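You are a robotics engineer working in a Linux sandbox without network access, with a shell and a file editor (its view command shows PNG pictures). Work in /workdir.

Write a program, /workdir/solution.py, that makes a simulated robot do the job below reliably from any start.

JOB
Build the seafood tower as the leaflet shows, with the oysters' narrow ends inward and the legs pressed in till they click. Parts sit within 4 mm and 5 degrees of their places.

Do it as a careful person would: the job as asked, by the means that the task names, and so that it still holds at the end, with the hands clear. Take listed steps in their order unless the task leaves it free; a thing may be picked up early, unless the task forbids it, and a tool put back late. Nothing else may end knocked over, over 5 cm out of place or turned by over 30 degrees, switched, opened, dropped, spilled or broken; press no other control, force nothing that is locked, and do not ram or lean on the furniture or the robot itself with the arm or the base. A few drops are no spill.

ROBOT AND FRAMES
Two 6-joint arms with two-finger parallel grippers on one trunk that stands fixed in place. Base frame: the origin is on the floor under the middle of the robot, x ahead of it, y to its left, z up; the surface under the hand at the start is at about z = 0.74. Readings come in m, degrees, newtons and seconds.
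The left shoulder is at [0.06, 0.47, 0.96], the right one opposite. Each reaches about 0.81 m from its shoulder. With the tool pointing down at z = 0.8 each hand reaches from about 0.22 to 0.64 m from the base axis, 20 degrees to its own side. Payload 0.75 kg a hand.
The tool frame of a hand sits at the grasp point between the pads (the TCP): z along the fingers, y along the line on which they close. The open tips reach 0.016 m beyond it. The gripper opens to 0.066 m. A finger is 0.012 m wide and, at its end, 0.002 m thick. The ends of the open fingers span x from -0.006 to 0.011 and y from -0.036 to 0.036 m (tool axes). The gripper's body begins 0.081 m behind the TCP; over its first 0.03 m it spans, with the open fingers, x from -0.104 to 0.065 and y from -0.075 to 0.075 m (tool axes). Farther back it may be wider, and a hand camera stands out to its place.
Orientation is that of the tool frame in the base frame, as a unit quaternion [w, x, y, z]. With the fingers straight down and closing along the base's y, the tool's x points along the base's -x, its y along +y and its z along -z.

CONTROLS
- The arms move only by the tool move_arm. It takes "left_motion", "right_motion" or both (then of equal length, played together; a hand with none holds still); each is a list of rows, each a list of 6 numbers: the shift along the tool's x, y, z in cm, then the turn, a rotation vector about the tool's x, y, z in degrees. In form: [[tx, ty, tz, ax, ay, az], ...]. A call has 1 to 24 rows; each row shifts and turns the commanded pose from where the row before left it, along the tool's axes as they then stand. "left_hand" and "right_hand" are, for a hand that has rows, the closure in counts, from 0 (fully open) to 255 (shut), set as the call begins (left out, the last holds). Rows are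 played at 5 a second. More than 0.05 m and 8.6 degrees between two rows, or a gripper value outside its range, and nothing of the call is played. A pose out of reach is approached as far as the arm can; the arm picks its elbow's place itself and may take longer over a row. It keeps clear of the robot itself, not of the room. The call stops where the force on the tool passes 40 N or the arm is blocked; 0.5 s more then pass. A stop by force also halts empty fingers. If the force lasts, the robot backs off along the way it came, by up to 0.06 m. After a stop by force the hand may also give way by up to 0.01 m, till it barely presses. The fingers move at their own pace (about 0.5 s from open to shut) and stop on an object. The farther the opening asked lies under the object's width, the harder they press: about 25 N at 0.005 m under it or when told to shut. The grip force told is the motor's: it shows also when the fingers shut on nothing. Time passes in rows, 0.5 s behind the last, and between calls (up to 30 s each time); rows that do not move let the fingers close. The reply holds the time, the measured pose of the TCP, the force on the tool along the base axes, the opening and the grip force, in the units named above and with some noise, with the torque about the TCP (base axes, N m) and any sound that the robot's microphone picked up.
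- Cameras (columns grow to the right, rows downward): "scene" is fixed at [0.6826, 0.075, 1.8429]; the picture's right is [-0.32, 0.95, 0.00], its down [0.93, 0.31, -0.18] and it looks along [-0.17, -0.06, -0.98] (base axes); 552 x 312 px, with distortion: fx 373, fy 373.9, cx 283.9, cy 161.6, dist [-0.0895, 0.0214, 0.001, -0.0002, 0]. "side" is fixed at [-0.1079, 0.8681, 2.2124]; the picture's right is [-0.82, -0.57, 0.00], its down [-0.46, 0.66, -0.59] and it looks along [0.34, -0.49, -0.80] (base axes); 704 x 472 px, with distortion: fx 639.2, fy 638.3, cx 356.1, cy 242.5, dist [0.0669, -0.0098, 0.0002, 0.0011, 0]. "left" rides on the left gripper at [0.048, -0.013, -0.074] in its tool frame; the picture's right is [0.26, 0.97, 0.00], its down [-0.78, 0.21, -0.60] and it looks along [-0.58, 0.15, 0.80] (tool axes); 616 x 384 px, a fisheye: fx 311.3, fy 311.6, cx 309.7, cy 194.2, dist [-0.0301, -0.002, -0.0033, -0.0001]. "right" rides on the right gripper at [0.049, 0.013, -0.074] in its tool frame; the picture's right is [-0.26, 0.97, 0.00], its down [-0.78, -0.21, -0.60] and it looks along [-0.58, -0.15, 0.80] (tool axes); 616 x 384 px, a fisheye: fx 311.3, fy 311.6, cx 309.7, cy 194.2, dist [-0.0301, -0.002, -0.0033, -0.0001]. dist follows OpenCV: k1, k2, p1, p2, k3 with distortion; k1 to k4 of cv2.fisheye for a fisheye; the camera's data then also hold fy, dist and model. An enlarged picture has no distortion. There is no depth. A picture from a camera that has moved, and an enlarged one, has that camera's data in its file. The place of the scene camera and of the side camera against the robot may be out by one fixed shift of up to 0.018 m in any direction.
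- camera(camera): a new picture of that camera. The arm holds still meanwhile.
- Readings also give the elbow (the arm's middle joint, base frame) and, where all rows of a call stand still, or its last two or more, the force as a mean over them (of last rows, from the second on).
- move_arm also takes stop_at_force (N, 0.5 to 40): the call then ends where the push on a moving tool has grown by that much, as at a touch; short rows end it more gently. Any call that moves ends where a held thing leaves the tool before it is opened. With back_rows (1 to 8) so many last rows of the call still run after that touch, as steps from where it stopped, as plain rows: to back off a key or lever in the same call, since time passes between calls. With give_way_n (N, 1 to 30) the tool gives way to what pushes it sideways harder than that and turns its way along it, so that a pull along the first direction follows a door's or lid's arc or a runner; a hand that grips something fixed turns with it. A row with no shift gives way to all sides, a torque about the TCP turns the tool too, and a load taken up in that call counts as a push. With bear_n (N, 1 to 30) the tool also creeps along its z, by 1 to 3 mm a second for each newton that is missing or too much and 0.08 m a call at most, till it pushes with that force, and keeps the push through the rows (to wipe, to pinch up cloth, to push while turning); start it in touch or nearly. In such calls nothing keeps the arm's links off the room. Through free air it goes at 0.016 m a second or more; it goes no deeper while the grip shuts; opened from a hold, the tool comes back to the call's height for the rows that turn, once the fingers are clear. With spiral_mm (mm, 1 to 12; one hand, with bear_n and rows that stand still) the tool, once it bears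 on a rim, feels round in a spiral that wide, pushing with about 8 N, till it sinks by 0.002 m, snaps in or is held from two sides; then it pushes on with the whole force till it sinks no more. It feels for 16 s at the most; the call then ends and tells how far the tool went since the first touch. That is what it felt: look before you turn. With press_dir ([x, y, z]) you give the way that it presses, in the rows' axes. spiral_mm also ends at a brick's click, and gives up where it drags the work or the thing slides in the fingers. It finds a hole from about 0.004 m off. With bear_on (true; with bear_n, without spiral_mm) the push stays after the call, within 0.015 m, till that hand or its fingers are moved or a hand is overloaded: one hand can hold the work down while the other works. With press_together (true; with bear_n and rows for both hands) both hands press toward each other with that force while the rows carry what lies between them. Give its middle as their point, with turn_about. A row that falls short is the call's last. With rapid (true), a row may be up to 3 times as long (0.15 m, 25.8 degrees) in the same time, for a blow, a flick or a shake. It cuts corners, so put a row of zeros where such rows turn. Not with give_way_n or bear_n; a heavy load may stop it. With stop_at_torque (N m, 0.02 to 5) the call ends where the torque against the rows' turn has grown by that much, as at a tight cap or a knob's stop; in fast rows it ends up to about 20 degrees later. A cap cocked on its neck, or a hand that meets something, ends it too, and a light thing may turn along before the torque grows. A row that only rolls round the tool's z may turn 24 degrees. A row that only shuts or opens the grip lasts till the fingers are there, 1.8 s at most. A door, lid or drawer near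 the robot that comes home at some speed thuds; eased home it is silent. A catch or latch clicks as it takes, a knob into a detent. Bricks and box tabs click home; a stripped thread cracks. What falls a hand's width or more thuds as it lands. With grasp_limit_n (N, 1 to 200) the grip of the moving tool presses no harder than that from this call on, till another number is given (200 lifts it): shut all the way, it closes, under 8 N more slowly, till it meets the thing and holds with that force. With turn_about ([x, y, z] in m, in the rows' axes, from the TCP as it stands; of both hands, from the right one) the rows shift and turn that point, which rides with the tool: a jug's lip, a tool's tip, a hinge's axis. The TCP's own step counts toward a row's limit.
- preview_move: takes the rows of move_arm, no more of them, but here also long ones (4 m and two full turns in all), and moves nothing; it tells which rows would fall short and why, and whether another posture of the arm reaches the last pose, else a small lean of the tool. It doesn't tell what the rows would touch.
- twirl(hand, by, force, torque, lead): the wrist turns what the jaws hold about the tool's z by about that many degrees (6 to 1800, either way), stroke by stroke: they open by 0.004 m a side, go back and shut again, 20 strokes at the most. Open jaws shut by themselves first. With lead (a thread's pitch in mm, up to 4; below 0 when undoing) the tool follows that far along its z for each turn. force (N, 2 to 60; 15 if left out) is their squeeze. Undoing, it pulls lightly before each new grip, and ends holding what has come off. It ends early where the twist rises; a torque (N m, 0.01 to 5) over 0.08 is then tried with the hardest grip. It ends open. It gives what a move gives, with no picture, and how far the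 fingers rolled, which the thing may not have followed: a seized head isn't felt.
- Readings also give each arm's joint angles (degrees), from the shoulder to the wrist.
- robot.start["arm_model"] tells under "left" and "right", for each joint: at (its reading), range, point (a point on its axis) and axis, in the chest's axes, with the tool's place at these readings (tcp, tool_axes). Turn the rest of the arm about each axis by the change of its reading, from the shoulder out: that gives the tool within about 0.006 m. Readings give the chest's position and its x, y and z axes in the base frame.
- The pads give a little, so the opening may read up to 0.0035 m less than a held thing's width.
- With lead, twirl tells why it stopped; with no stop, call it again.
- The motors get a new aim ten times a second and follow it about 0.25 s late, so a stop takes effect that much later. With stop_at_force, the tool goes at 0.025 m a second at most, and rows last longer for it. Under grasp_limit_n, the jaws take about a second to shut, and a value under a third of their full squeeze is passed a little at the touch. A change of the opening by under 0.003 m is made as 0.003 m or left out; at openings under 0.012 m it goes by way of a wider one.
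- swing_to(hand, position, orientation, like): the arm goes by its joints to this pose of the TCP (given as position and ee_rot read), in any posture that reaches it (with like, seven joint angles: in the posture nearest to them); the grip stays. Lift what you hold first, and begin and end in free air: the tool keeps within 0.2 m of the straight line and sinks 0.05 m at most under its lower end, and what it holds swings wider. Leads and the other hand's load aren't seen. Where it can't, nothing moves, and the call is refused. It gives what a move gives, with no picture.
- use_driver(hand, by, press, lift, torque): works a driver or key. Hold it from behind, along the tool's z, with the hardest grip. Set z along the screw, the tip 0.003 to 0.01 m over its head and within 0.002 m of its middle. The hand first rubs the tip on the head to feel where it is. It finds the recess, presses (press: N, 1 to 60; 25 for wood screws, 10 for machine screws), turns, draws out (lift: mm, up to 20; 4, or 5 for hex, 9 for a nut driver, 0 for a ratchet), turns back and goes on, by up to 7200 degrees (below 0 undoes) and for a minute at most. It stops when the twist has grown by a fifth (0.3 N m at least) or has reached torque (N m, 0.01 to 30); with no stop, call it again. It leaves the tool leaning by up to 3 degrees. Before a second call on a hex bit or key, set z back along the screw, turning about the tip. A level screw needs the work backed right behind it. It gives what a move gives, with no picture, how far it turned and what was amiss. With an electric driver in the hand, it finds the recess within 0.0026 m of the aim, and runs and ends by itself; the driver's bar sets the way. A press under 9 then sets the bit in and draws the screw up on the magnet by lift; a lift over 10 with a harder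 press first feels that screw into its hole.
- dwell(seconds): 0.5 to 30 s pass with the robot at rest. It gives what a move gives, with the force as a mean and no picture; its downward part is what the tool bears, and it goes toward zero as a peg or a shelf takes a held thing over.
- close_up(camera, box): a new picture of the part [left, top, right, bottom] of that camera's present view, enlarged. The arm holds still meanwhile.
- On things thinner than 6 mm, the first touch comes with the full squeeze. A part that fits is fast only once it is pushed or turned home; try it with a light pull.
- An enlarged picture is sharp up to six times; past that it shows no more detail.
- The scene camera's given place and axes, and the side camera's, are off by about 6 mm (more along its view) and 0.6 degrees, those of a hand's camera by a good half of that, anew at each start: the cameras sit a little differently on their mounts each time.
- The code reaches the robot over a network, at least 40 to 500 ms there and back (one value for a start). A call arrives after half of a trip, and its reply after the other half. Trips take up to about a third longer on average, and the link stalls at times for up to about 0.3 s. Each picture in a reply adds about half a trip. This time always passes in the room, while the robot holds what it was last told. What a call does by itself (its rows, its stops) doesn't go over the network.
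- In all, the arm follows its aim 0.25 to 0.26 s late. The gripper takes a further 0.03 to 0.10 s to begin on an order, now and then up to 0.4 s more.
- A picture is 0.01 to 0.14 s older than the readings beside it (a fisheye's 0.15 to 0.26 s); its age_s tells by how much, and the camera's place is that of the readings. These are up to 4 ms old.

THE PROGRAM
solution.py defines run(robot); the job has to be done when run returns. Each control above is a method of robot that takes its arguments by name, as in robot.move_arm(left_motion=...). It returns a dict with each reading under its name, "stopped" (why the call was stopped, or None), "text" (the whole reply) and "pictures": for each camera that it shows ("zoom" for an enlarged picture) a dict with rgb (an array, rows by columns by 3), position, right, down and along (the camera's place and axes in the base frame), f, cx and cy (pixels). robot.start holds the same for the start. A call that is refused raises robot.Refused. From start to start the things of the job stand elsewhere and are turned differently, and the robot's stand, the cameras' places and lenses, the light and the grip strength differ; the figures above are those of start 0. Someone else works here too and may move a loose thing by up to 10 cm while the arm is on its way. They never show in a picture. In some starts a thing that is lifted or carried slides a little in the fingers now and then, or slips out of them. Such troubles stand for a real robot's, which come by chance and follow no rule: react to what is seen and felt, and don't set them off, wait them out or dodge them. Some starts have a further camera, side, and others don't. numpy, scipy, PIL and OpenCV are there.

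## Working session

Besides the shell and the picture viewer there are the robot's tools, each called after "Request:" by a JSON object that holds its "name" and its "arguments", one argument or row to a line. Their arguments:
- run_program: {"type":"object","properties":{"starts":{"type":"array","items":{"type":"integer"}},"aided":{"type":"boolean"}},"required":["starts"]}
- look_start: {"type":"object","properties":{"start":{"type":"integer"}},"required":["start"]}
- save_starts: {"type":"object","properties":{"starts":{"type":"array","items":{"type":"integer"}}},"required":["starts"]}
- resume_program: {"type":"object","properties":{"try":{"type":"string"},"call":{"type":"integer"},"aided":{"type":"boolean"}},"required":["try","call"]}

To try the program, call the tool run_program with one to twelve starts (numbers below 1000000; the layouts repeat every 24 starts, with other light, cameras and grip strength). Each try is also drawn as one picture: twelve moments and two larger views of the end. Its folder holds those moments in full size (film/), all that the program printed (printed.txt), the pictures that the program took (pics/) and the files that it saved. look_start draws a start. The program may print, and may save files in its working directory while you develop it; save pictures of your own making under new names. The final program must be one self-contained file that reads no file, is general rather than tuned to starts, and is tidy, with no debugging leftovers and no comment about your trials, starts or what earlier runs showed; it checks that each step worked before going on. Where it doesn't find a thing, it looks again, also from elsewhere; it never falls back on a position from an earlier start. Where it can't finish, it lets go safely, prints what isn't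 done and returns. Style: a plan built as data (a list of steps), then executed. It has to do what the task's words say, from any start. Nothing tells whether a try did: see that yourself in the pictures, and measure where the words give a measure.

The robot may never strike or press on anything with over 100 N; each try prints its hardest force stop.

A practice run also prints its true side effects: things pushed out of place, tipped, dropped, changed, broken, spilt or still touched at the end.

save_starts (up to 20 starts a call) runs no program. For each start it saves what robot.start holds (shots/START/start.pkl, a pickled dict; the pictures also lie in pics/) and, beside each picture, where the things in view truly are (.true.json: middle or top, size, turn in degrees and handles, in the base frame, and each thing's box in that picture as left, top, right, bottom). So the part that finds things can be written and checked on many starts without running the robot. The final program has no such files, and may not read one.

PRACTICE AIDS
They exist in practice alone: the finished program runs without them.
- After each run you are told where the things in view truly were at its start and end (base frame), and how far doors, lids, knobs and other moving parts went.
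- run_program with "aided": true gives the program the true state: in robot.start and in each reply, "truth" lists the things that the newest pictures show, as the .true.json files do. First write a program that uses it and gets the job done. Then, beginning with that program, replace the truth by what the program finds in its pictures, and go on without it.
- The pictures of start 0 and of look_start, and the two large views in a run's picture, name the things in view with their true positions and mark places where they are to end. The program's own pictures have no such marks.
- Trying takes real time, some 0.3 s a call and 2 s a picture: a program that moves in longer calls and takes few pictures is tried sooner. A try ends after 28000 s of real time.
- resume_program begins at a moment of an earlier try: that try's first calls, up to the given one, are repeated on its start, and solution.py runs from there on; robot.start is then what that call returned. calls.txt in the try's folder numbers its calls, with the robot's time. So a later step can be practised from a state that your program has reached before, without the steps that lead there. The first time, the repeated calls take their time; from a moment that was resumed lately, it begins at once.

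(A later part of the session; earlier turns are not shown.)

```bash
cd /workdir/dev; cat src/p7_job.py
```

```text
# ---------------------------------------------------------------- the job

# What is allowed of a shift, a turn and a tilt.
TOLERANCE = np.array([4 * MM, 5 * DEG, 6.5 * DEG])
PIN_FORCES = (8, 15, 21, 26, 30, 33)
# Aims to try in turn for a peg that won't go in: mm toward the camera and across.
DITHER = [(0, 0), (0, 0), (2.5, 0), (-2.5, 0), (0, 2.5), (0, -2.5), (4, 0), (-4, 0)]


class Job(Scene):
    """The skills that the plan's steps call on."""

    def __init__(self, robot, plan):
        parts = [step.kind for step in plan if step.kind]
        super().__init__(robot, {kind: parts.count(kind) for kind in sorted(set(parts), key=lambda kind: -kind.radius)})
        self.plan, self.passed = plan, set()
        self.tries, self.taken = dict.fromkeys(plan, 0), {step: [] for step in plan}

    def undone(self):
        done = self.passed | {thing.step for thing in self.things}
        return [step for step in self.plan if step not in done]

    def work(self):
        """Takes the first step that is not done, again and again. A check may find earlier ones undone."""
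        self.get_ready()
        while self.undone():
            step = self.undone()[0]
            self.tries[step] += 1
            if self.tries[step] > 20:
                raise Trouble(f"gave up on: {step}")
            try:
                getattr(self, step.skill)(step)
            except Trouble as trouble:
                print(f"{step}: {trouble}")
                note("TROUBLE", trouble)  # dev
                self.tries[step] += 7 * isinstance(trouble, Missing)
                self.recover(trouble)
            checkpoint(self, step)  # dev

    def recover(self, trouble):
        """Notes what the hands still hold after a mishap, and looks for what they have lost."""
        self.caution += 8 * MM * isinstance(trouble, Cramped)
        for arm in self.arms:
            thing = self.load_of(arm)
            if thing:
                arm.hear(self.robot.dwell(seconds=1))
                if thing.slipped:
                    thing.put(thing.frame, None)
                    arm.grip(OPENING / 2)
                    self.lose(arm, thing)

    def finish(self):
        """Puts back what a hand still holds, and takes the hands clear."""
        for arm in sorted(self.arms, key=lambda arm: arm.parked) if self.platter else []:
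            thing = self.load_of(arm)
            try:
                if thing:
                    self.set_down(thing, self.bring(thing, self.planner(thing, [thing.taken_from]), final=False)[0])
                self.park(arm)
            except Trouble as trouble:
                print(f"the {arm.hand} hand could not be cleared: {trouble}")

    # ------------------------------------------------------------ taking and putting

    def choose(self, kind):
        """A loose thing of a kind: one that is in a hand, else the nearest that gives the least trouble."""
        if all(thing.step for thing in self.of_kind(kind)):
            self.examined = []
            self.survey([kind])
        loose = [thing for thing in self.of_kind(kind) if not thing.step]
        if not loose:
            raise Missing(f"no {kind.name} is to be found")
        return min(loose, key=lambda thing: apart(thing.frame, self.platter.frame) + thing.upset + 2 * thing.balky - 9 * thing.held)

    def planner(self, thing, goals, tried=()):
        room = self.room(thing)
        return Planner(self.arms, room, thing.kind, goals, self.rests(room, thing), tried)

    def pick(self, thing, step, arm, grasp, width, opening):
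        self.taken[step].append((arm, grasp))
        kind, expected = thing.kind, thing.frame
        back, view = flat(0, 0, -APPROACH), None
        if kind is not LEG and not thing.upset:
            self.travel(arm, expected @ grasp @ back, opening)
            view = arm.look()
        looked_again = self.recheck(arm, thing, view) is not view
        if apart(thing.frame, expected) > 14 * MM or turn_between(thing.frame, expected) > 8 * DEG:
            raise Trouble(f"the {kind.name} has moved")
        tool = thing.frame @ grasp
        if kind is LEG:
            self.travel(arm, raised(tool, 0.095), opening)
            arm.go(raised(tool, 0.02))
        else:
            if looked_again:
                self.travel(arm, tool @ back, opening)
            arm.settle(tool @ flat(0, 0, -0.024), 3 * MM, 2)
        round_it = self.reach_round(arm, tool, width)
        if round_it:
            arm.clasp(kind.force)
        note("gap", arm.gap / MM)  # dev
        if not (round_it and 0.4 * width < arm.gap < width + 8 * MM):
            arm.release(opening)
            self.back_off(arm)
            raise Trouble(f"the fingers did not get round the {kind.name}")
        thing.taken_from, thing.gripped, thing.attempts = levelled(thing.frame), arm.gap, 0
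        thing.put(thing.frame, arm)
        arm.go(raised(arm.frame, 0.028), step=0.012)

    def reach_round(self, arm, tool, width):
        """Takes the open fingers down to a grasp, or as far as a rim or the ice lets them, if need be less wide open.
        Tells whether that is far enough."""
        arm.creep(tool @ flat(0, 0, -0.009))
        for narrowed in (False, True):
            arm.settle(tool, 1.8 * MM, 3)
            height = arm.frame[2, 3] - tool[2, 3]
            note("pick", np.linalg.norm((arm.frame - tool)[:3, 3]) / MM, (arm.frame - tool)[:3, 3] / MM, arm.force[2])  # dev
            if arm.force[2] > TOUCH:
                arm.go(raised(tool, height + 1 * MM), trust=0)
            if height < 4 * MM or narrowed or arm.gap < width + 9 * MM:
                return height < 8 * MM and apart(arm.frame, tool) < 5 * MM
            arm.grip(width + 5 * MM)

    def bring(self, thing, planner, final=True):
        """Carries a thing over the best place for it. Gives its pose there, as this hand sees it, and whether
        that is a goal. A thing that doesn't show in the hand is only taken to a resting place."""
        arm, view = thing.carrier, None
        for _ in range(5):
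            target, at_goal = planner.stop_for(arm, thing.local, final)
            hover = raised(target @ inverse(thing.local), 0.02 + thing.kind.depth)
            if thing.kind is LEG:
                hover = shifted(hover, 0.022 * hover[:3, 1] + 0.02 * unit(hover[:3, 0] * [1, 1, 0]))
            hover = arm.within_reach(hover)
            if view and apart(hover, arm.frame) < 0.015 and turn_between(hover, arm.frame) < 10 * DEG:
                base = self.floor_under(target)
                if base and thing.kind is not DISH:
                    target = self.sight(view, base) @ inverse(base.frame) @ target
                return target, at_goal
            self.travel(arm, hover)
            view = arm.look()
            if not self.feel(view, thing):
                arm.go(raised(arm.frame, 0.04))
                view = arm.look()
                final &= self.feel(view, thing)
        raise Trouble(f"the {thing.kind.name} does not stay put in the hand")

    def lower(self, thing, target):
        """Brings a held thing straight down on a pose. Gives how far above it the thing was stopped."""
        arm, depth = thing.carrier, thing.kind.depth
        tool = aim = target @ inverse(thing.local)
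        arm.creep(raised(tool, depth + 11 * MM))
        for _ in range(3):
            miss = arm.settle(raised(aim, depth + (4 * MM if depth else 6 * MM)), 1.5 * MM, 3, (1, 1, 0.3))
            arm.go(raised(aim, depth - (3 * MM if depth else 1 * MM)), trust=0)
            note("place", miss / MM, (arm.frame - tool)[:3, 3] / MM, arm.force[2])  # dev
            miss = (arm.frame - tool)[:3, 3]
            caught = thing.kind is POT and miss[2] > 1.2 * MM
            if depth or (np.hypot(*miss[:2]) < 2 * MM and not caught):
                break
            aim = shifted(aim, -0.5 * np.clip(miss, -3 * MM, 3 * MM) * [1, 1, 0])
        height, stalls = arm.frame[2, 3] - tool[2, 3], 0
        while depth and height > 0.5 * MM and stalls < 2:
            arm.follow([arm.joints(raised(tool, max(height - 5 * MM, -2 * MM)))], trust=0, push=2.5 * stalls + 1)
            stalls = stalls + 1 if arm.frame[2, 3] - tool[2, 3] > height - 1.2 * MM else 0
            height = arm.frame[2, 3] - tool[2, 3]
            note("down", (arm.frame - tool)[:3, 3] / MM, arm.force[2])  # dev
        if depth:
            arm.follow([arm.joints(raised(tool, height - 0.5 * MM))], trust=0)
        return height

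    def let_go(self, thing, frame):
        arm = thing.carrier
        thing.put(frame, self.floor_under(frame))
        for other in self.things:
            other.located = False
        arm.release(OPENING if thing.kind.depth else arm.gap + RELEASE_PLAY + 2 * MM)

    def back_off(self, arm):
        arm.go(arm.frame @ flat(0, 0, -0.03), arm.frame @ flat(0, 0, -APPROACH))

    def set_down(self, thing, target):
        arm = thing.carrier
        self.lower(thing, target)
        self.let_go(thing, flat(*thing.frame[:2, 3], target[2, 3], yaw_of(thing.frame)))
        self.back_off(arm)

    def fetch(self, step):
        """Takes a thing for a step one hop on its way. Gives it, with its pose at the goal once it hangs over that."""
        thing, base = self.choose(step.kind), self.of_kind(step.base)[0]
        goals = [base.frame @ step.place @ flat(0, 0, 0, turn) for turn in step.kind.turns]
        planner = self.planner(thing, goals, self.taken[step])
        if not thing.held:
            self.pick(thing, step, *planner.way_to_move(thing.frame))
            self.feel(thing.carrier.look(), thing)
        target, at_goal = self.bring(thing, planner)
        if not at_goal:
            self.set_down(thing, target)
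            return thing, None
        if thing.kind.depth:
            toward, across = np.array(DITHER[(self.tries[step] - 1) % len(DITHER)]) * MM
            target = shifted(target, toward * unit(thing.carrier.frame[:3, 0] * [1, 1, 0]) + across * thing.carrier.frame[:3, 1])
        return thing, target

    def turn_over(self, thing, step):
        """Turns a thing that lies wrong the right way up over the table, and looks how it has come to lie."""
        planner = self.planner(thing, [], self.taken[step])
        places = self.turning_places(planner.room, thing)
        if not thing.held:
            self.pick(thing, step, *planner.righting(*planner.ways_to_take(thing.frame), places)[0])
        arm = thing.carrier
        release = planner.righting([0], [(arm, inverse(thing.local), arm.gap, OPENING)], places)[1]
        self.travel(arm, raised(release, 0.02))
        arm.settle(release, 3 * MM, 2)
        arm.grip(OPENING)
        thing.put(flat(*thing.frame[:2, 3], TABLE), None)
        arm.go(raised(arm.frame, 0.04))
        self.lose(arm, thing)

    def misplacement(self, frame, step):
        """How far a pose on the step's base is off its place, as a part of what is allowed."""
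        error = inverse(step.place) @ frame
        turn = abs(wrap(yaw_of(error), step.kind.period)) if step.kind.period else 0
        note("result", step.kind.name[:2], error[:3, 3] / MM, turn_of(error[:3, :3]) / DEG)  # dev
        return max([np.linalg.norm(error[:2, 3]), turn, tilt_of(error)] / TOLERANCE)

    def in_place(self, thing, step):
        """Whether a thing lies well within what is allowed. Later tries may come out looser."""
        return (thing.carrier is self.of_kind(step.base)[0]
                and self.misplacement(thing.local, step) < min(0.63 + 0.035 * self.tries[step], 0.92))

    def verify(self, thing, step, arm=None):
        """Counts a step as done if a view from near by shows its thing in place: the view of the hand
        that has just let go of it, or a new one."""
        base, thing.step = self.of_kind(step.base)[0], None
        arm, view = arm or self.nearest_arm(thing.frame), arm and arm.look()
        view = self.recheck(arm, thing, view)
        thing.put(base.frame @ inverse(self.sight(view, base)) @ thing.frame, base)
        if thing.kind is MUSSEL and self.in_place(thing, step):
            self.note_roll(arm, thing)
        if self.in_place(thing, step):
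            thing.step = step

    # ------------------------------------------------------------ the steps

    def lay(self, step):
        """Lays a thing on its bed."""
        thing = self.choose(step.kind)
        thing.attempts += 1
        if thing.balky and not thing.held:
            self.lose(self.nearest_arm(thing.frame), thing, doubted=[thing.frame])
        elif thing.upset or thing.balky:
            self.turn_over(thing, step)
        elif self.in_place(thing, step):
            self.verify(thing, step)
        else:
            thing, target = self.fetch(step)
            if target is not None:
                arm = thing.carrier
                self.set_down(thing, target)
                self.verify(thing, step, arm)

    def plug(self, step):
        """Stands a leg in its socket and presses it in till it clicks."""
        leg, seat = self.choose(LEG), self.platter.frame @ step.place
        if leg.held or apart(leg.frame, seat) > 8 * MM:
            leg, seat = self.fetch(step)
            if seat is None:
                return
            self.insert(leg, levelled(seat))
        firm_presses = 0
        for _ in range(4):
            if not any("snap" in arm.sounds or "click" in arm.sounds for arm in self.arms) and firm_presses < 2:
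                firm_presses += self.press(leg)
            else:
                leg.put(self.platter.frame @ step.place, self.platter)
                leg.step = step
                return
        raise Trouble("the leg did not click")

    def insert(self, leg, seat):
        """A leg that is stopped well above the socket's rim has slid down in the fingers by that much."""
        arm = leg.carrier
        for each in self.arms:
            each.sounds = ""
        height = self.lower(leg, seat)
        if not -8 * MM < height < 14.5 * MM or apart(leg.frame, seat) > 7 * MM:
            slide = max(height - LEG.depth - 2 * MM, 0)
            leg.local = leg.local @ pose(-slide * UP)
            arm.go(raised(arm.frame, 0.035 - height + slide), step=0.012)
            raise Trouble("the leg did not go into its socket")
        self.let_go(leg, raised(seat, 2 * MM))

    def press(self, leg):
        """The leg would slide through a grip on its rod, so the fingers take its pin and bear on its shoulder.
        Tells whether it bore the full force."""
        def on_shoulder(frame, rotation):
            return pose(carry(frame, LEG_SHOULDER) - rotation @ [(3 - 7 * rotation[2, 0]) * MM, 0, 16 * MM], rotation)

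        grasps, strain, _ = grasps_of(LEG)
        tools, room = np.array([on_shoulder(leg.frame, grasp[:3, :3]) for grasp in grasps]), self.room(leg)
        costs = np.array([awkwardness(arm, room, tools, OPENING / 2) + strain / 2 + 3 * turn_between(tools, arm.frame)
                          + 20 * arm.parked for arm in self.arms])
        if np.isinf(costs.min()):
            raise Trouble("the leg's top is out of reach")
        hand, choice = divmod(costs.argmin(), len(tools))
        arm, rotation = self.arms[hand], tools[choice, :3, :3]
        note("presser", arm.hand, round(np.arcsin(rotation[2, 0]) / DEG), costs.min())  # dev
        self.travel(arm, raised(tools[choice], 25 * MM), OPENING / 2)
        view = arm.look()
        upright_leg = self.sight(view, self.platter) @ leg.local
        fit = self.measure(view, leg, WOBBLY, guess=upright_leg)
        top = on_shoulder(fit.frame if fit.good(0.3, 15) else upright_leg, rotation)
        arm.creep(raised(top, 10 * MM))
        arm.settle(raised(top, 3 * MM), 1.5 * MM, 3)
        arm.clasp()
        if arm.gap < 4 * MM and not fit.good(0.3, 15):
            self.lose(arm, leg)
            raise Trouble("the leg does not stand in its socket")
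        tool, force = on_shoulder(upright_leg, rotation), 0
        note("pin", arm.gap / MM, (arm.frame - tool)[:3, 3] / MM)  # dev
        if 4 * MM < arm.gap < 10 * MM:
            for force in PIN_FORCES:
                height = arm.frame[2, 3] - tool[2, 3]
                arm.follow([arm.joints(raised(tool, height - 1 * MM))], trust=0, push=force)
                note("press", force, (arm.frame - tool)[:3, 3] / MM, arm.force[2])  # dev
                if arm.sounds or height < -9 * MM or arm.force[2] > 33:
                    break
            force = arm.force[2]
            arm.follow([arm.joints(raised(tool, arm.frame[2, 3] - tool[2, 3]))], trust=0)
            note("off", (arm.frame - tool)[:3, 3] / MM, arm.force[2])  # dev
        arm.grip(OPENING / 2)
        return force > 28

    def mount(self, step):
        """Sets the dish's eyes over the legs' pins."""
        if not self.choose(DISH).held:
            self.locate(self.nearest_arm(self.choose(DISH).frame), self.platter)
        dish, target = self.fetch(step)
        if target is None:
            return
        arm = dish.carrier
        self.lower(dish, target)
        if not (self.feel(arm.look(), dish) and self.seated(dish.frame, target)):
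            arm.go(raised(arm.frame, 0.025), step=0.012)
            raise Trouble("the dish did not come down over the pins")
        self.let_go(dish, dish.frame)
        self.back_off(arm)
        view = self.recheck(arm, dish, arm.look())
        if self.seated(self.measure(view, dish, LYING).frame, target):
            dish.put(levelled(dish.frame), self.platter)
            dish.step = step

    def seated(self, frame, target):
        heights = carry(inverse(target) @ frame, oval(0, 0, 0, 103, count=3))[:, 2]
        note("seated", heights / MM, (inverse(target) @ frame)[:3, 3] / MM)  # dev
        return np.ptp(heights) < 6 * MM and heights.mean() < 6 * MM

    def check(self, step):
        """Looks whether all that lies on a base is still in place: from above, then from near by if in doubt."""
        base = self.of_kind(step.base)[0]
        doubtful = [thing for thing in self.things if thing.step and thing.step.skill == "lay" and thing.carrier is base]
        arm = next((arm for arm in self.arms if not arm.parked), self.nearest_arm(base.frame))
        for spin in (0, 90 * SIDE[arm.hand]):
            if doubtful:
                view = self.locate(arm, base, spin)
                for thing in list(doubtful):
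                    fit = self.measure(view, thing, LYING)
                    if fit.shown > 0.7 and fit.good(0.55) and self.misplacement(inverse(base.frame) @ fit.frame, thing.step) < 0.75:
                        doubtful.remove(thing)
        for thing in doubtful:
            self.tries[thing.step] += 3
            self.verify(thing, thing.step)
        if all(thing.step for thing in doubtful):
            self.passed.add(step)


# ---------------------------------------------------------------- the plan

class Step:
    """A skill, used on the platter or the dish: to put a part at a place (mm, degrees) on it, or to check it."""

    def __init__(self, skill, base, kind=None, at=(0, 0, 0), turn=0):
        self.skill, self.base, self.kind, self.turn = skill, base, kind, turn
        self.place = flat(0, 0, 0, turn * DEG) @ pose(np.array(at) * MM)

    def __str__(self):
        what = f"{self.kind.name} at {self.turn} degrees" if self.kind else "the parts"
        return f"{self.skill} {what} on the {self.base.name}"


PLAN = [
    Step("lay", PLATTER, POT, (0, 0, 20)),
    *[Step("lay", PLATTER, OYSTER, (95, 0, 20), turn) for turn in (330, 270, 30, 210, 90, 150)],
    Step("check", PLATTER),
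    *[Step("lay", PLATTER, LEMON, (112, 0, 20), turn) for turn in (60, 300, 180)],
    Step("check", PLATTER),
    *[Step("plug", PLATTER, LEG, (103, 0, 18), turn) for turn in (0, 120, 240)],
    Step("check", PLATTER),
    Step("mount", PLATTER, DISH, (0, 0, 131)),
    *[Step("lay", DISH, PRAWN, (53.2, 1.5, 10.5), turn) for turn in (0, 240, 120)],
    Step("check", DISH),
    *[Step("lay", DISH, MUSSEL, (51, 0, 10.5), turn) for turn in (300, 60, 180)],
    Step("check", DISH),
]


def run(robot):
    job = Job(robot, PLAN)
    try:
        job.work()
    except (Trouble, robot.Refused) as trouble:
        print(f"stopping: {trouble}")
    job.finish()
    for step in job.undone():
        print(f"not done: {step}")
```

```bash
cd /workdir/dev; cat src/p5_room.py; cat src/p4_arm.py
```

```text
# ---------------------------------------------------------------- planning

TABLE = 0.74
CELL = 2 * MM
MAP_CORNER, MAP_SHAPE = np.array([-0.1, -0.95]), (950, 600)


def box_surface(low, high, spacing=14):
    lines = [np.linspace(a, b, int((b - a) / spacing) + 2) for a, b in zip(low, high)]
    points = np.stack(np.meshgrid(*lines), -1).reshape(-1, 3)
    return points[((points == low) | (points == high)).any(1)] * MM


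# The rail, the large camera, the wrist and the small camera, each with some room to spare.
HAND_BODY = np.vstack([box_surface((-25, -79, -108), (26, 79, -72), 17), box_surface((-112, -29, -143), (-56, 29, -90), 19),
                       box_surface((-38, -38, -235), (38, 38, -112), 20)]
                      + [unit(box_surface((-1, -1, -1), (1, 1, 1), 2)) * 0.016 + (0.051, y, -0.08) for y in (-0.013, 0.013)])
FINGER_SURFACE = np.array([(FINGER[a] * (1 - s) + FINGER[b] * s) * (1 - t) + (FINGER[a + 4] * (1 - s) + FINGER[b + 4] * s) * t
                           for a, b in ((0, 1), (2, 3)) for s in np.linspace(0, 1, 4)
                           for t in (0, 0.07, 0.15, 0.25, 0.37, 0.5, 0.65, 0.82, 1)]) - 1 * MM * UP


APPROACH = 55 * MM


@cache
def hand_points(gap, approach=0.0):
    """Points on the hand. With an approach, also on its body when that is drawn back so far."""
    return np.vstack([HAND_BODY, *fingers(gap, FINGER_SURFACE)] + [HAND_BODY[::2] - approach * UP] * bool(approach))


def cells_of(points):
    return np.clip(((points[..., :2] - MAP_CORNER) / CELL).round().astype(np.int32), 0, np.array(MAP_SHAPE[::-1]) - 1)


def disc(radius):
    return cv2.getStructuringElement(cv2.MORPH_ELLIPSE, (2 * round(radius / CELL) + 1,) * 2)


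def closed(mask, radius):
    return cv2.morphologyEx(mask.astype(np.uint8), cv2.MORPH_CLOSE, disc(radius))


def spaced(points, count):
    """The first so many points that keep apart from each other."""
    chosen = []
    for point in points:
        if len(chosen) < count and all(np.linalg.norm(point - other) > 0.025 for other in chosen):
            chosen.append(point)
    return chosen


class Room:
    """How high things stand on the table: pared down a little, as they are, with some room round them and
    with much. The robot's trunk begins at front; the arms keep clear of it by themselves on their way."""

    def __init__(self, groups, front):
        tight = np.full(MAP_SHAPE, TABLE, np.float32)
        for bodies in groups:
            heights = np.zeros(MAP_SHAPE, np.float32)
            for body in bodies:
                cv2.fillConvexPoly(heights, cv2.convexHull(cells_of(body)), body[:, 2].max())
            tight = np.maximum(tight, heights)
        self.tight = tight
        self.maps = [cv2.erode(tight, disc(2 * MM)) - 2 * MM, tight] + [cv2.dilate(tight, disc(r * MM)) for r in (4, 12)]
        for heights in self.maps[:2]:
            cv2.rectangle(heights, *cells_of(np.array([(-1, -0.2), (front, 0.2)])).tolist(), 2, -1)

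    def clearances(self, tools, points):
        """For each map and each pose, how far the pose's points stay above things."""
        tools = np.asarray(tools, np.float32)
        x, y, z = np.moveaxis(tools[..., :3, :] @ np.c_[points, np.ones(len(points))].T.astype(np.float32), -2, 0)
        column, row = (((v - np.float32(corner - CELL / 2)) / np.float32(CELL)).astype(np.int32)
                       for v, corner in zip((x, y), MAP_CORNER))
        cells = row * MAP_SHAPE[1] + column
        return np.array([(z - heights.take(cells, mode="clip")).min(-1) for heights in self.maps])


PITCHES = np.r_[np.arange(0, 30, 5), np.arange(30, 56, 2.5)]
PICK_PLAY, RELEASE_PLAY = 15 * MM, 7 * MM
HOP_COST, SQUEEZE_COST = 70, 200
LEANS = [(0, 0), (0, 3), (0, -3), (0, 6), (0, -6), (3, 0), (-3, 0), (3, 3), (3, -3), (-3, 3), (-3, -3)]


@cache
def grasps_of(kind):
    """Tool poses in the frame of a part, how awkward each is, and the width that each closes on.
    A leg is only taken so that the camera sees its foot."""
    grasps, costs, widths = [], [], []
    for twist, grip, width, cost in kind.holds:
        for pitch in PITCHES if kind is LEG else np.r_[PITCHES, -PITCHES[1:13]]:
            for roll in (0, -5, 5, -10, 10) if kind.period == 2 * np.pi and not cost else (0,):
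                rotation = downward(twist * DEG, pitch * DEG, roll * DEG)
                steep = max(abs(pitch) - 25, 0) * MM * (kind is OYSTER)
                rise = (abs(np.sin(roll * DEG)) * width / 3 + 0.016 * (np.cos(pitch * DEG) - 1)
                        + 0.006 * abs(np.sin(pitch * DEG)) + 0.3 * steep)
                inward = -0.6 * steep * unit(rotation[:, 2] * [1, 1, 0])
                grasps.append(pose(grip + rise * UP + inward - 3 * MM * rotation[:, 0], rotation))
                costs.append(cost + 0.02 * pitch ** 2 + 0.3 * abs(pitch) + 12 * max(pitch - 45, 0)
                             + 0.45 * roll ** 2 + 1.5 * abs(roll))
                widths.append(width)
    return np.array(grasps), np.array(costs), np.array(widths)


def awkwardness(arm, room, tools, gap, grazing=np.inf, approach=0.0):
    """What it costs to have the hand at these poses: infinite where it can't be. A nearly straight elbow
    is imprecise. Grazing is the cost of just touching something."""
    costs = np.full(len(tools), np.inf)
    joints = arm.joints(tools) / DEG
    spare = np.minimum(joints - JOINT_LOW / DEG, JOINT_HIGH / DEG - joints).min(1)
    able = np.flatnonzero(spare > 1.5)
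    touching = room.clearances(tools[able], hand_points(round(min(gap, OPENING), 3), approach)) < 0
    costs[able] = (np.maximum(12 - spare[able], 0) + 0.04 * np.maximum(50 - joints[able, 2], 0) ** 2
                   + np.where(touching.T, [np.inf, grazing, 25, 6], 0).sum(1))
    return costs


class Planner:
    """The cheapest way of a part to one of its goals. Where no one grasp serves at both ends, the way leads
    over resting places, at which either hand takes the part anew. Grasps like those tried before cost more."""

    def __init__(self, arms, room, kind, goals, rests, tried=()):
        self.arms, self.room, self.kind, self.goals, self.rests = arms, room, kind, np.array(goals), np.array(rests)
        self.grasps, strain, self.widths = grasps_of(kind)
        self.approach = 0.0 if kind is LEG else APPROACH
        self.strain = np.tile(strain, (len(arms), 1))
        for arm, grasp in tried:
            self.strain[arms.index(arm)] += 30 * (turn_between(self.grasps, grasp) < 9 * DEG)

    def costs_at(self, frames, play, grazing=np.inf):
        """For each pose of the part, the cost of each grasp of each arm."""
        costs = np.zeros((len(frames), len(self.arms), len(self.grasps))) + self.strain / 2
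        for i, frame in enumerate(frames):
            for j, arm in enumerate(self.arms):
                for width in set(self.widths):
                    some = self.widths == width
                    costs[i, j, some] += awkwardness(arm, self.room, frame @ self.grasps[some], width + play,
                                                     grazing, self.approach)
        return costs.reshape(len(frames), -1)

    @cached_property
    def direct(self):
        return self.costs_at(self.goals, RELEASE_PLAY).min(0)

    @cached_property
    def relayed(self):
        """The cost of going on from each grasp, and from each resting place."""
        resting, onward = self.costs_at(self.rests, PICK_PLAY), self.direct
        for _ in range(2):
            further = HOP_COST + (resting + onward).min(1)
            onward = np.minimum(self.direct, (resting + further[:, None]).min(0))
        return onward, np.minimum(further, 20 * HOP_COST)

    def ways_to_take(self, start):
        """The cost of each grasp on the part where it lies, and the way itself: arm, grasp, width and opening.
        Where room is short the fingers squeeze in with less play."""
        roomy, tight = self.costs_at([start], PICK_PLAY)[0], self.costs_at([start], RELEASE_PLAY, 60)[0] + SQUEEZE_COST
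        plays = np.where(roomy < tight, PICK_PLAY, RELEASE_PLAY).reshape(len(self.arms), -1)
        return np.minimum(roomy, tight), [(arm, grasp, width, min(width + play, OPENING)) for arm, row in zip(self.arms, plays)
                                          for grasp, width, play in zip(self.grasps, self.widths, row)]

    def way_to_move(self, start):
        """The way to take the part up that brings it to a goal most easily."""
        taking, ways = self.ways_to_take(start)
        costs = taking + self.direct
        if costs.min() > HOP_COST and self.kind is not LEG:
            costs = taking + self.relayed[0]
        if np.isinf(costs.min()):
            raise Trouble(f"there is no way to move the {self.kind.name}")
        way = ways[costs.argmin()]; note("plan", self.kind.name, way[0].hand, round(np.arcsin(way[1][2, 0]) / DEG), round(np.arcsin(way[1][2, 1]) / DEG), way[2] / MM, way[3] / MM, taking[costs.argmin()], costs.min())  # dev
        return ways[costs.argmin()]

    def stop_for(self, arm, held, final=True):
        """Where to put down a part that sits so in the hand, and whether that is a goal. The part may lean
        a little there, unless it has a mate."""
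        leans = LEANS[:1] if self.kind.depth else LEANS
        grasp = inverse(held)
        turns = np.array([pose(rotation=spin(grasp[:3, :2] @ lean * DEG)) @ grasp for lean in leans])

        def best(stops, onward):
            tools = (stops[:, None] @ turns).reshape(-1, 4, 4)
            costs = awkwardness(arm, self.room, pose(2 * MM * UP) @ tools, arm.gap + RELEASE_PLAY, 45, self.approach)
            turn = turn_between(tools, arm.frame)
            costs += 3 * turn + 8 * (turn > 9 * DEG) + (onward[:, None] + 3 * np.abs(leans).sum(1)).ravel()
            return costs.min(), tools[costs.argmin()] @ held

        cost, target = best(self.goals, np.zeros(len(self.goals))) if final else (np.inf, None)
        if np.isinf(cost) or (cost > HOP_COST + 20 and not self.kind.depth):
            other_cost, other = best(self.rests, self.relayed[1] * final)
            if other_cost < cost:
                note("hop", False, other_cost, other[:3, 3])  # dev
                return other, False
        if np.isinf(cost):
            raise Trouble(f"there is nowhere to put the {self.kind.name}")
        note("hop", True, cost)  # dev
        return target, True

    def righting(self, costs, ways, places):
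        """The best of these ways to hold a part that lies wrong, and the pose in which to let go of it so that it
        topples the right way up, best over one of the places. A small tilt and a short fall are best; at worst
        it only comes to lie more handily."""
        rotations = np.array([downward(0, pitch) for pitch in np.arange(-80, 101, 5) * DEG])
        lowest = 9 * MM - (rotations[:, 2] @ hand_points(OPENING).T).min(1)
        options = []
        for index in np.flatnonzero(np.isfinite(costs)):
            held = inverse(ways[index][1])
            ups = rotations @ held[:3, :3] @ unit(self.kind.up)
            unders = -(rotations[:, 2] @ carry(held, self.kind.solids[0]).T).min(1)
            heights, tilts = np.maximum(unders + 3 * MM, lowest), np.arccos(np.clip(ups[:, 2], -1, 1)) / DEG
            totals = costs[index] / 2 + 0.02 * np.maximum(tilts - 15, 0) ** 2 + 0.1 * tilts + (heights - unders) / MM
            options += zip(totals, [index] * len(ups), range(len(ups)), heights.round(3), 10 * MM * ups[:, 0].round())

        @cache
        def release(arm, pitch, height, aside):
            tools = np.array([*places, *self.rests]) @ pose([aside, 0, height], rotations[pitch])
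            strains = awkwardness(arm, self.room, tools, OPENING) + 120 * (np.arange(len(tools)) >= len(places))
            return strains.min(), tools[strains.argmin()]

        least, best = np.inf, None
        for cost, index, *how in sorted(options):
            if cost < least:
                strain, tool = release(ways[index][0], *how)
                if cost + strain < least:
                    least, best = cost + strain, (ways[index], tool)
        if best is None:
            raise Trouble(f"there is no way to turn the {self.kind.name}")
        note("plan", "right", self.kind.name, best[0][0].hand, round(np.arcsin(best[0][1][2, 0]) / DEG), best[0][2] / MM, np.arctan2(-best[1][2, 0], -best[1][2, 2]) / DEG, "tilt", np.arccos(min(1, (best[1][:3, :3] @ best[0][1][:3, :3].T @ self.kind.up)[2])) / DEG, best[1][:3, 3] / MM, least)  # dev
        return best


# ---------------------------------------------------------------- arms

OPENING = 0.066
TOUCH = 5
GIVE_PER_TORQUE = np.array([0.25, 0.25, 0.25, 0.5, 0.5, 0.5]) * DEG
FINGER = np.array([(-3.5, -0.5, 17), (9.5, -0.5, 17), (-3.5, 2.5, 17), (9.5, 2.5, 17),
                   (-24, -0.5, -52), (30, -0.5, -52), (-24, 25, -52), (30, 25, -52)]) * MM


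def friction_lags(angles):
    """How far friction keeps each joint's reading off its command, while it turns down and while it turns up.
    The shoulder's grows with the weight that it bears."""
    lever = UPPER_ARM * np.sin(angles[1] + ELBOW_OFFSET) + 0.6 * FOREARM * np.sin(angles[1] + angles[2])
    return np.array([[0.23, 3.9 * lever - 0.25, 0.35, 0.15, 0.2, 0.27],
                     [-0.23, 1.3 * lever - 0.85, -0.35, -0.15, -0.1, -0.27]]) * DEG


def fingers(gap, corners=FINGER):
    return [(corners + [0, gap / 2, 0]) * [1, side, 1] for side in (1, -1)]


def finger_outline(gap):
    edges = [((3.9, 0, 15.8), (-0.4, 0, 15.8), (0, 0, 1), 6), ((-2.1, 0, 13.8), (-8, 0, -24.2), (-1, 0, 0), 14),
             ((9.1, 0.8, 13.7), (15.65, 10.25, -14.2), (0.7, 0.7, 0), 14)]
    return [Line("dark", *(np.array([start, end]) * MM + [0, gap / 2, 0]) * [1, side, 1],
                 np.multiply(out, [1, side, 1]), count) for start, end, out, count in edges for side in (1, -1)]


class Arm:
    """One arm, moved in true poses: it undoes the errors of its readings and its joints' friction."""

    def __init__(self, robot, hand):
        self.robot, self.hand = robot, hand
        self.offsets, self.shift = np.zeros(6), np.zeros(3)
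        self.sounds = ""
        self.hear(robot.start)
        self.command = self.angles - friction_lags(self.angles).mean(0)
        raw = View(robot.start["pictures"][hand], np.ones(3))
        self.mount = self.told_mount = inverse(self.reading) @ raw.frame
        self.balance = white_balance(raw.image, self.finger_gains(raw))
        self.parked = False

    def finger_gains(self, view):
        """Gains that make the fingers in a view as grey as they are."""
        pixels = view.image[self.without_fingers(view).clear == 0]
        pixels = pixels[pixels.min(1) > 12]
        colour = pixels[pixels.sum(1) < np.percentile(pixels.sum(1), 70)].mean(0)
        return colour.mean() / colour

    def without_fingers(self, view):
        return view.without([carry(self.frame, finger) for finger in fingers(self.gap)])

    def hear(self, reply):
        w, x, y, z = reply[f"{self.hand}_ee_rot"]
        self.reading = pose(reply[f"{self.hand}_position"], Rotation.from_quat([x, y, z, w]).as_matrix())
        self.gap, self.force = reply[f"{self.hand}_finger_gap"], np.array(reply[f"{self.hand}_force"])
        self.sounds += str(reply.get("heard", ""))

    @property
    def angles(self):
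        return joints_for(self.hand, self.reading)

    @property
    def frame(self):
        return self.tool_at(self.angles)

    def tool_at(self, angles):
        return shifted(forward(self.hand, angles + self.offsets), self.shift)

    def joints(self, tools):
        tools = np.array(tools)
        tools[..., :3, 3] -= self.shift
        return joints_for(self.hand, tools) - self.offsets

    def reaches(self, tools):
        joints = self.joints(tools)
        return ((joints > JOINT_LOW) & (joints < JOINT_HIGH)).all(-1)

    def within_reach(self, tool):
        """The pose, drawn level toward the shoulder if it lies too far out."""
        wrist = wrist_of(tool) - self.shift - SHOULDER[self.hand]
        excess = np.hypot(*wrist[:2]) - np.sqrt(max(LONGEST_REACH ** 2 - wrist[2] ** 2, 0.01))
        return shifted(tool, -max(excess, 0) * unit(wrist * [1, 1, 0]))

    def within_limits(self, tool):
        """The pose, also tipped as far as the joints need."""
        return self.tool_at(np.clip(self.joints(self.within_reach(tool)), JOINT_LOW + DEG, JOINT_HIGH - DEG))

    def route(self, *tools, start=None, step=0.04):
        """Poses from where the hand is through the given ones: straight, or by the joints if the wrist can't."""
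        poses = [self.frame if start is None else start]
        for tool in tools:
            way = glide(poses[-1], tool, step)
            joints = self.joints(poses[-1:] + way)
            wrist = joints[1:-1, 3:]
            if (wrist < JOINT_LOW[3:]).any() or (wrist > JOINT_HIGH[3:]).any() or np.abs(np.diff(joints, axis=0)).max() > 2:
                change = joints[-1] - joints[0]
                count = int(np.hypot(np.linalg.norm(change[:3]) * 0.5 / step, np.linalg.norm(change[3:]) / (7 * DEG))) + 1
                way = [self.tool_at(joints[0] + share * change) for share in eased(count)]
            poses += way
        return poses[1:]

    def slopes(self, angles):
        """How the grasp point moves with each joint."""
        tips = [self.tool_at(angles + 1e-5 * axis)[:3, 3] for axis in np.eye(7, 6)]
        return (np.array(tips[:6]) - tips[6]).T / 1e-5

    def send(self, rows, gap=None, **options):
        """Plays rows. Tells whether the robot's own body was in the way."""
        if gap is not None:
            options[f"{self.hand}_hand"] = int(np.clip(round(255 * (1 - gap / OPENING)), 0, 255))
        reply = self.robot.move_arm(**{f"{self.hand}_motion": np.array(rows, float).tolist()}, **options)
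        self.hear(reply)
        self.parked = False
        if reply["stopped"]:
            self.command = self.angles
            raise Trouble(f"the {self.hand} arm {reply['stopped']}")
        return "meet the robot's body" in reply["text"]

    def rows_to(self, command):
        step = inverse(forward(self.hand, self.command)) @ forward(self.hand, command)
        parts = int(max(np.linalg.norm(step[:3, 3]) / 0.049, np.linalg.norm(turn_of(step[:3, :3])) / 0.148)) + 1
        turn, self.command = turn_of(step[:3, :3]) / parts, command
        return [np.r_[spin(-turn * i) @ step[:3, 3] / parts * 100, turn / DEG] for i in range(parts)]

    def follow(self, aims, trust=1.0, push=0.0):
        """Goes through joint angles. Each joint's command leads by its friction, and by its share of a push
        straight down. Without a push the lead is taken back at the end, or the arm would creep on.
        Trust is the part of the miss at the end that is made up for in the next move, unless it bears on something."""
        now, rows = self.angles, []
        load = GIVE_PER_TORQUE * (self.slopes(now).T @ (-push * UP))
        for aim in aims:
            down, up = friction_lags(aim)
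            neutral = aim + load - (down + up) / 2
            rows += self.rows_to(neutral - (up - down) / 2 * np.tanh((aim - now) / (0.015 * DEG)))
            now = aim
        rows += [np.zeros(6)] if push else [np.zeros(6)] * 3 + self.rows_to(neutral)
        if any(self.send(chunk) for chunk in np.array_split(rows, (len(rows) + 23) // 24)):
            self.command = self.angles - friction_lags(self.angles).mean(0)
            if np.linalg.norm((self.frame - self.tool_at(now))[:3, 3]) > 4 * MM:
                raise Cramped(f"the {self.hand} arm would meet the robot's body")
        elif self.force[2] < TOUCH:
            self.command = self.command + trust * (self.angles - now)

    def go(self, *tools, step=0.04, trust=1.0):
        self.follow(self.joints(self.route(*map(self.within_reach, tools), step=step)), trust)

    def creep(self, tool):
        """A short step. Every move lands a little off by chance, so only half of its miss is trusted."""
        self.go(tool, trust=0.5)
        return self.frame[:3, 3] - tool[:3, 3]

    def settle(self, tool, within, tries, weights=(1, 1, 1)):
        """Creeps to a pose till the readings agree with it or the hand bears on something."""
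        for _ in range(tries):
            miss = np.linalg.norm(self.creep(tool) * weights)
            if not within < miss < 12 * MM or self.force[2] > TOUCH:
                break
        return miss  # dev

    def grip(self, gap, force=200):
        self.send(np.zeros((1, 6)), gap, grasp_limit_n=force)

    def release(self, gap):
        """Opens the fingers. Wedged in the ice they would carry a dish off, so there they ease off and rise first."""
        for _ in range(4):
            self.grip(gap)
            if self.gap > min(gap, OPENING) - 2 * MM:
                return
            note("wedged", self.gap / MM, gap / MM)  # dev
            self.grip(self.gap - 3 * MM, 5)
            self.go(raised(self.frame, 4 * MM), trust=0)

    def clasp(self, force=200):
        """Shuts the fingers and waits till they stand still."""
        self.grip(0, force)
        for _ in range(3):
            before = self.gap
            self.send(np.zeros((1, 6)))
            if before - self.gap < 0.6 * MM:
                break

    def look(self):
        """A picture of the hand's camera, at its true place and without the fingers."""
        reply = self.robot.camera(camera=self.hand)
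        self.sounds += str(reply.get("heard", ""))
        view = View(reply["pictures"][self.hand], self.balance)
        self.reading = view.frame @ inverse(self.told_mount)
        view.frame = self.frame @ self.mount
        view.number = self.robot.pictures  # dev
        return self.without_fingers(view)

    def find_fingers(self, views):
        """Learns where the camera sits on the hand, from pictures of the open fingers."""
        views = [view.seen_at(self.told_mount) for view in views]
        for view in views:
            view.clear = np.ones_like(view.clear)
        fit = Fit(views, finger_outline(self.gap), np.eye(4), (4, 4, 4, 0.05, 0.05, 0.05), 9 * MM)
        note("fingers", self.hand, fit.frame[:3, 3] / MM, fit.share)  # dev
        if fit.good(0.35):
            self.mount = inverse(fit.frame) @ self.told_mount
        return fit.good(0.35)

    def calibrate(self, sightings, target):
        """Learns the readings' errors from (reading, pose of the target in the camera's frame) pairs."""
        marks = oval(0, 0, 20, 100, count=4)
        likely = np.r_[np.array([2, 0.7, 0.7, 4, 4, 4]) * DEG, np.array([20, 20, 6]) * MM, [0.3 * DEG] * 3]
        joints = [joints_for(self.hand, reading) for reading, _ in sightings]

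        def misses(x):
            mount = pose(rotation=spin(x[9:])) @ self.mount
            gaps = [carry(shifted(forward(self.hand, angles + x[:6]), x[6:9]) @ mount @ seen, marks) - carry(target, marks)
                    for angles, (_, seen) in zip(joints, sightings)]
            return np.r_[np.ravel(gaps) / (0.7 * MM), x / likely]

        result = least_squares(misses, np.zeros(12), x_scale=likely)
        self.offsets, self.shift = result.x[:6], result.x[6:9]
        note("calibration", self.hand, self.offsets / DEG, self.shift / MM, result.x[9:] / DEG, np.abs(result.fun[:-12]).reshape(-1, 12).max(1) * .7)  # dev
        return pose(rotation=spin(result.x[9:])) @ self.mount
```

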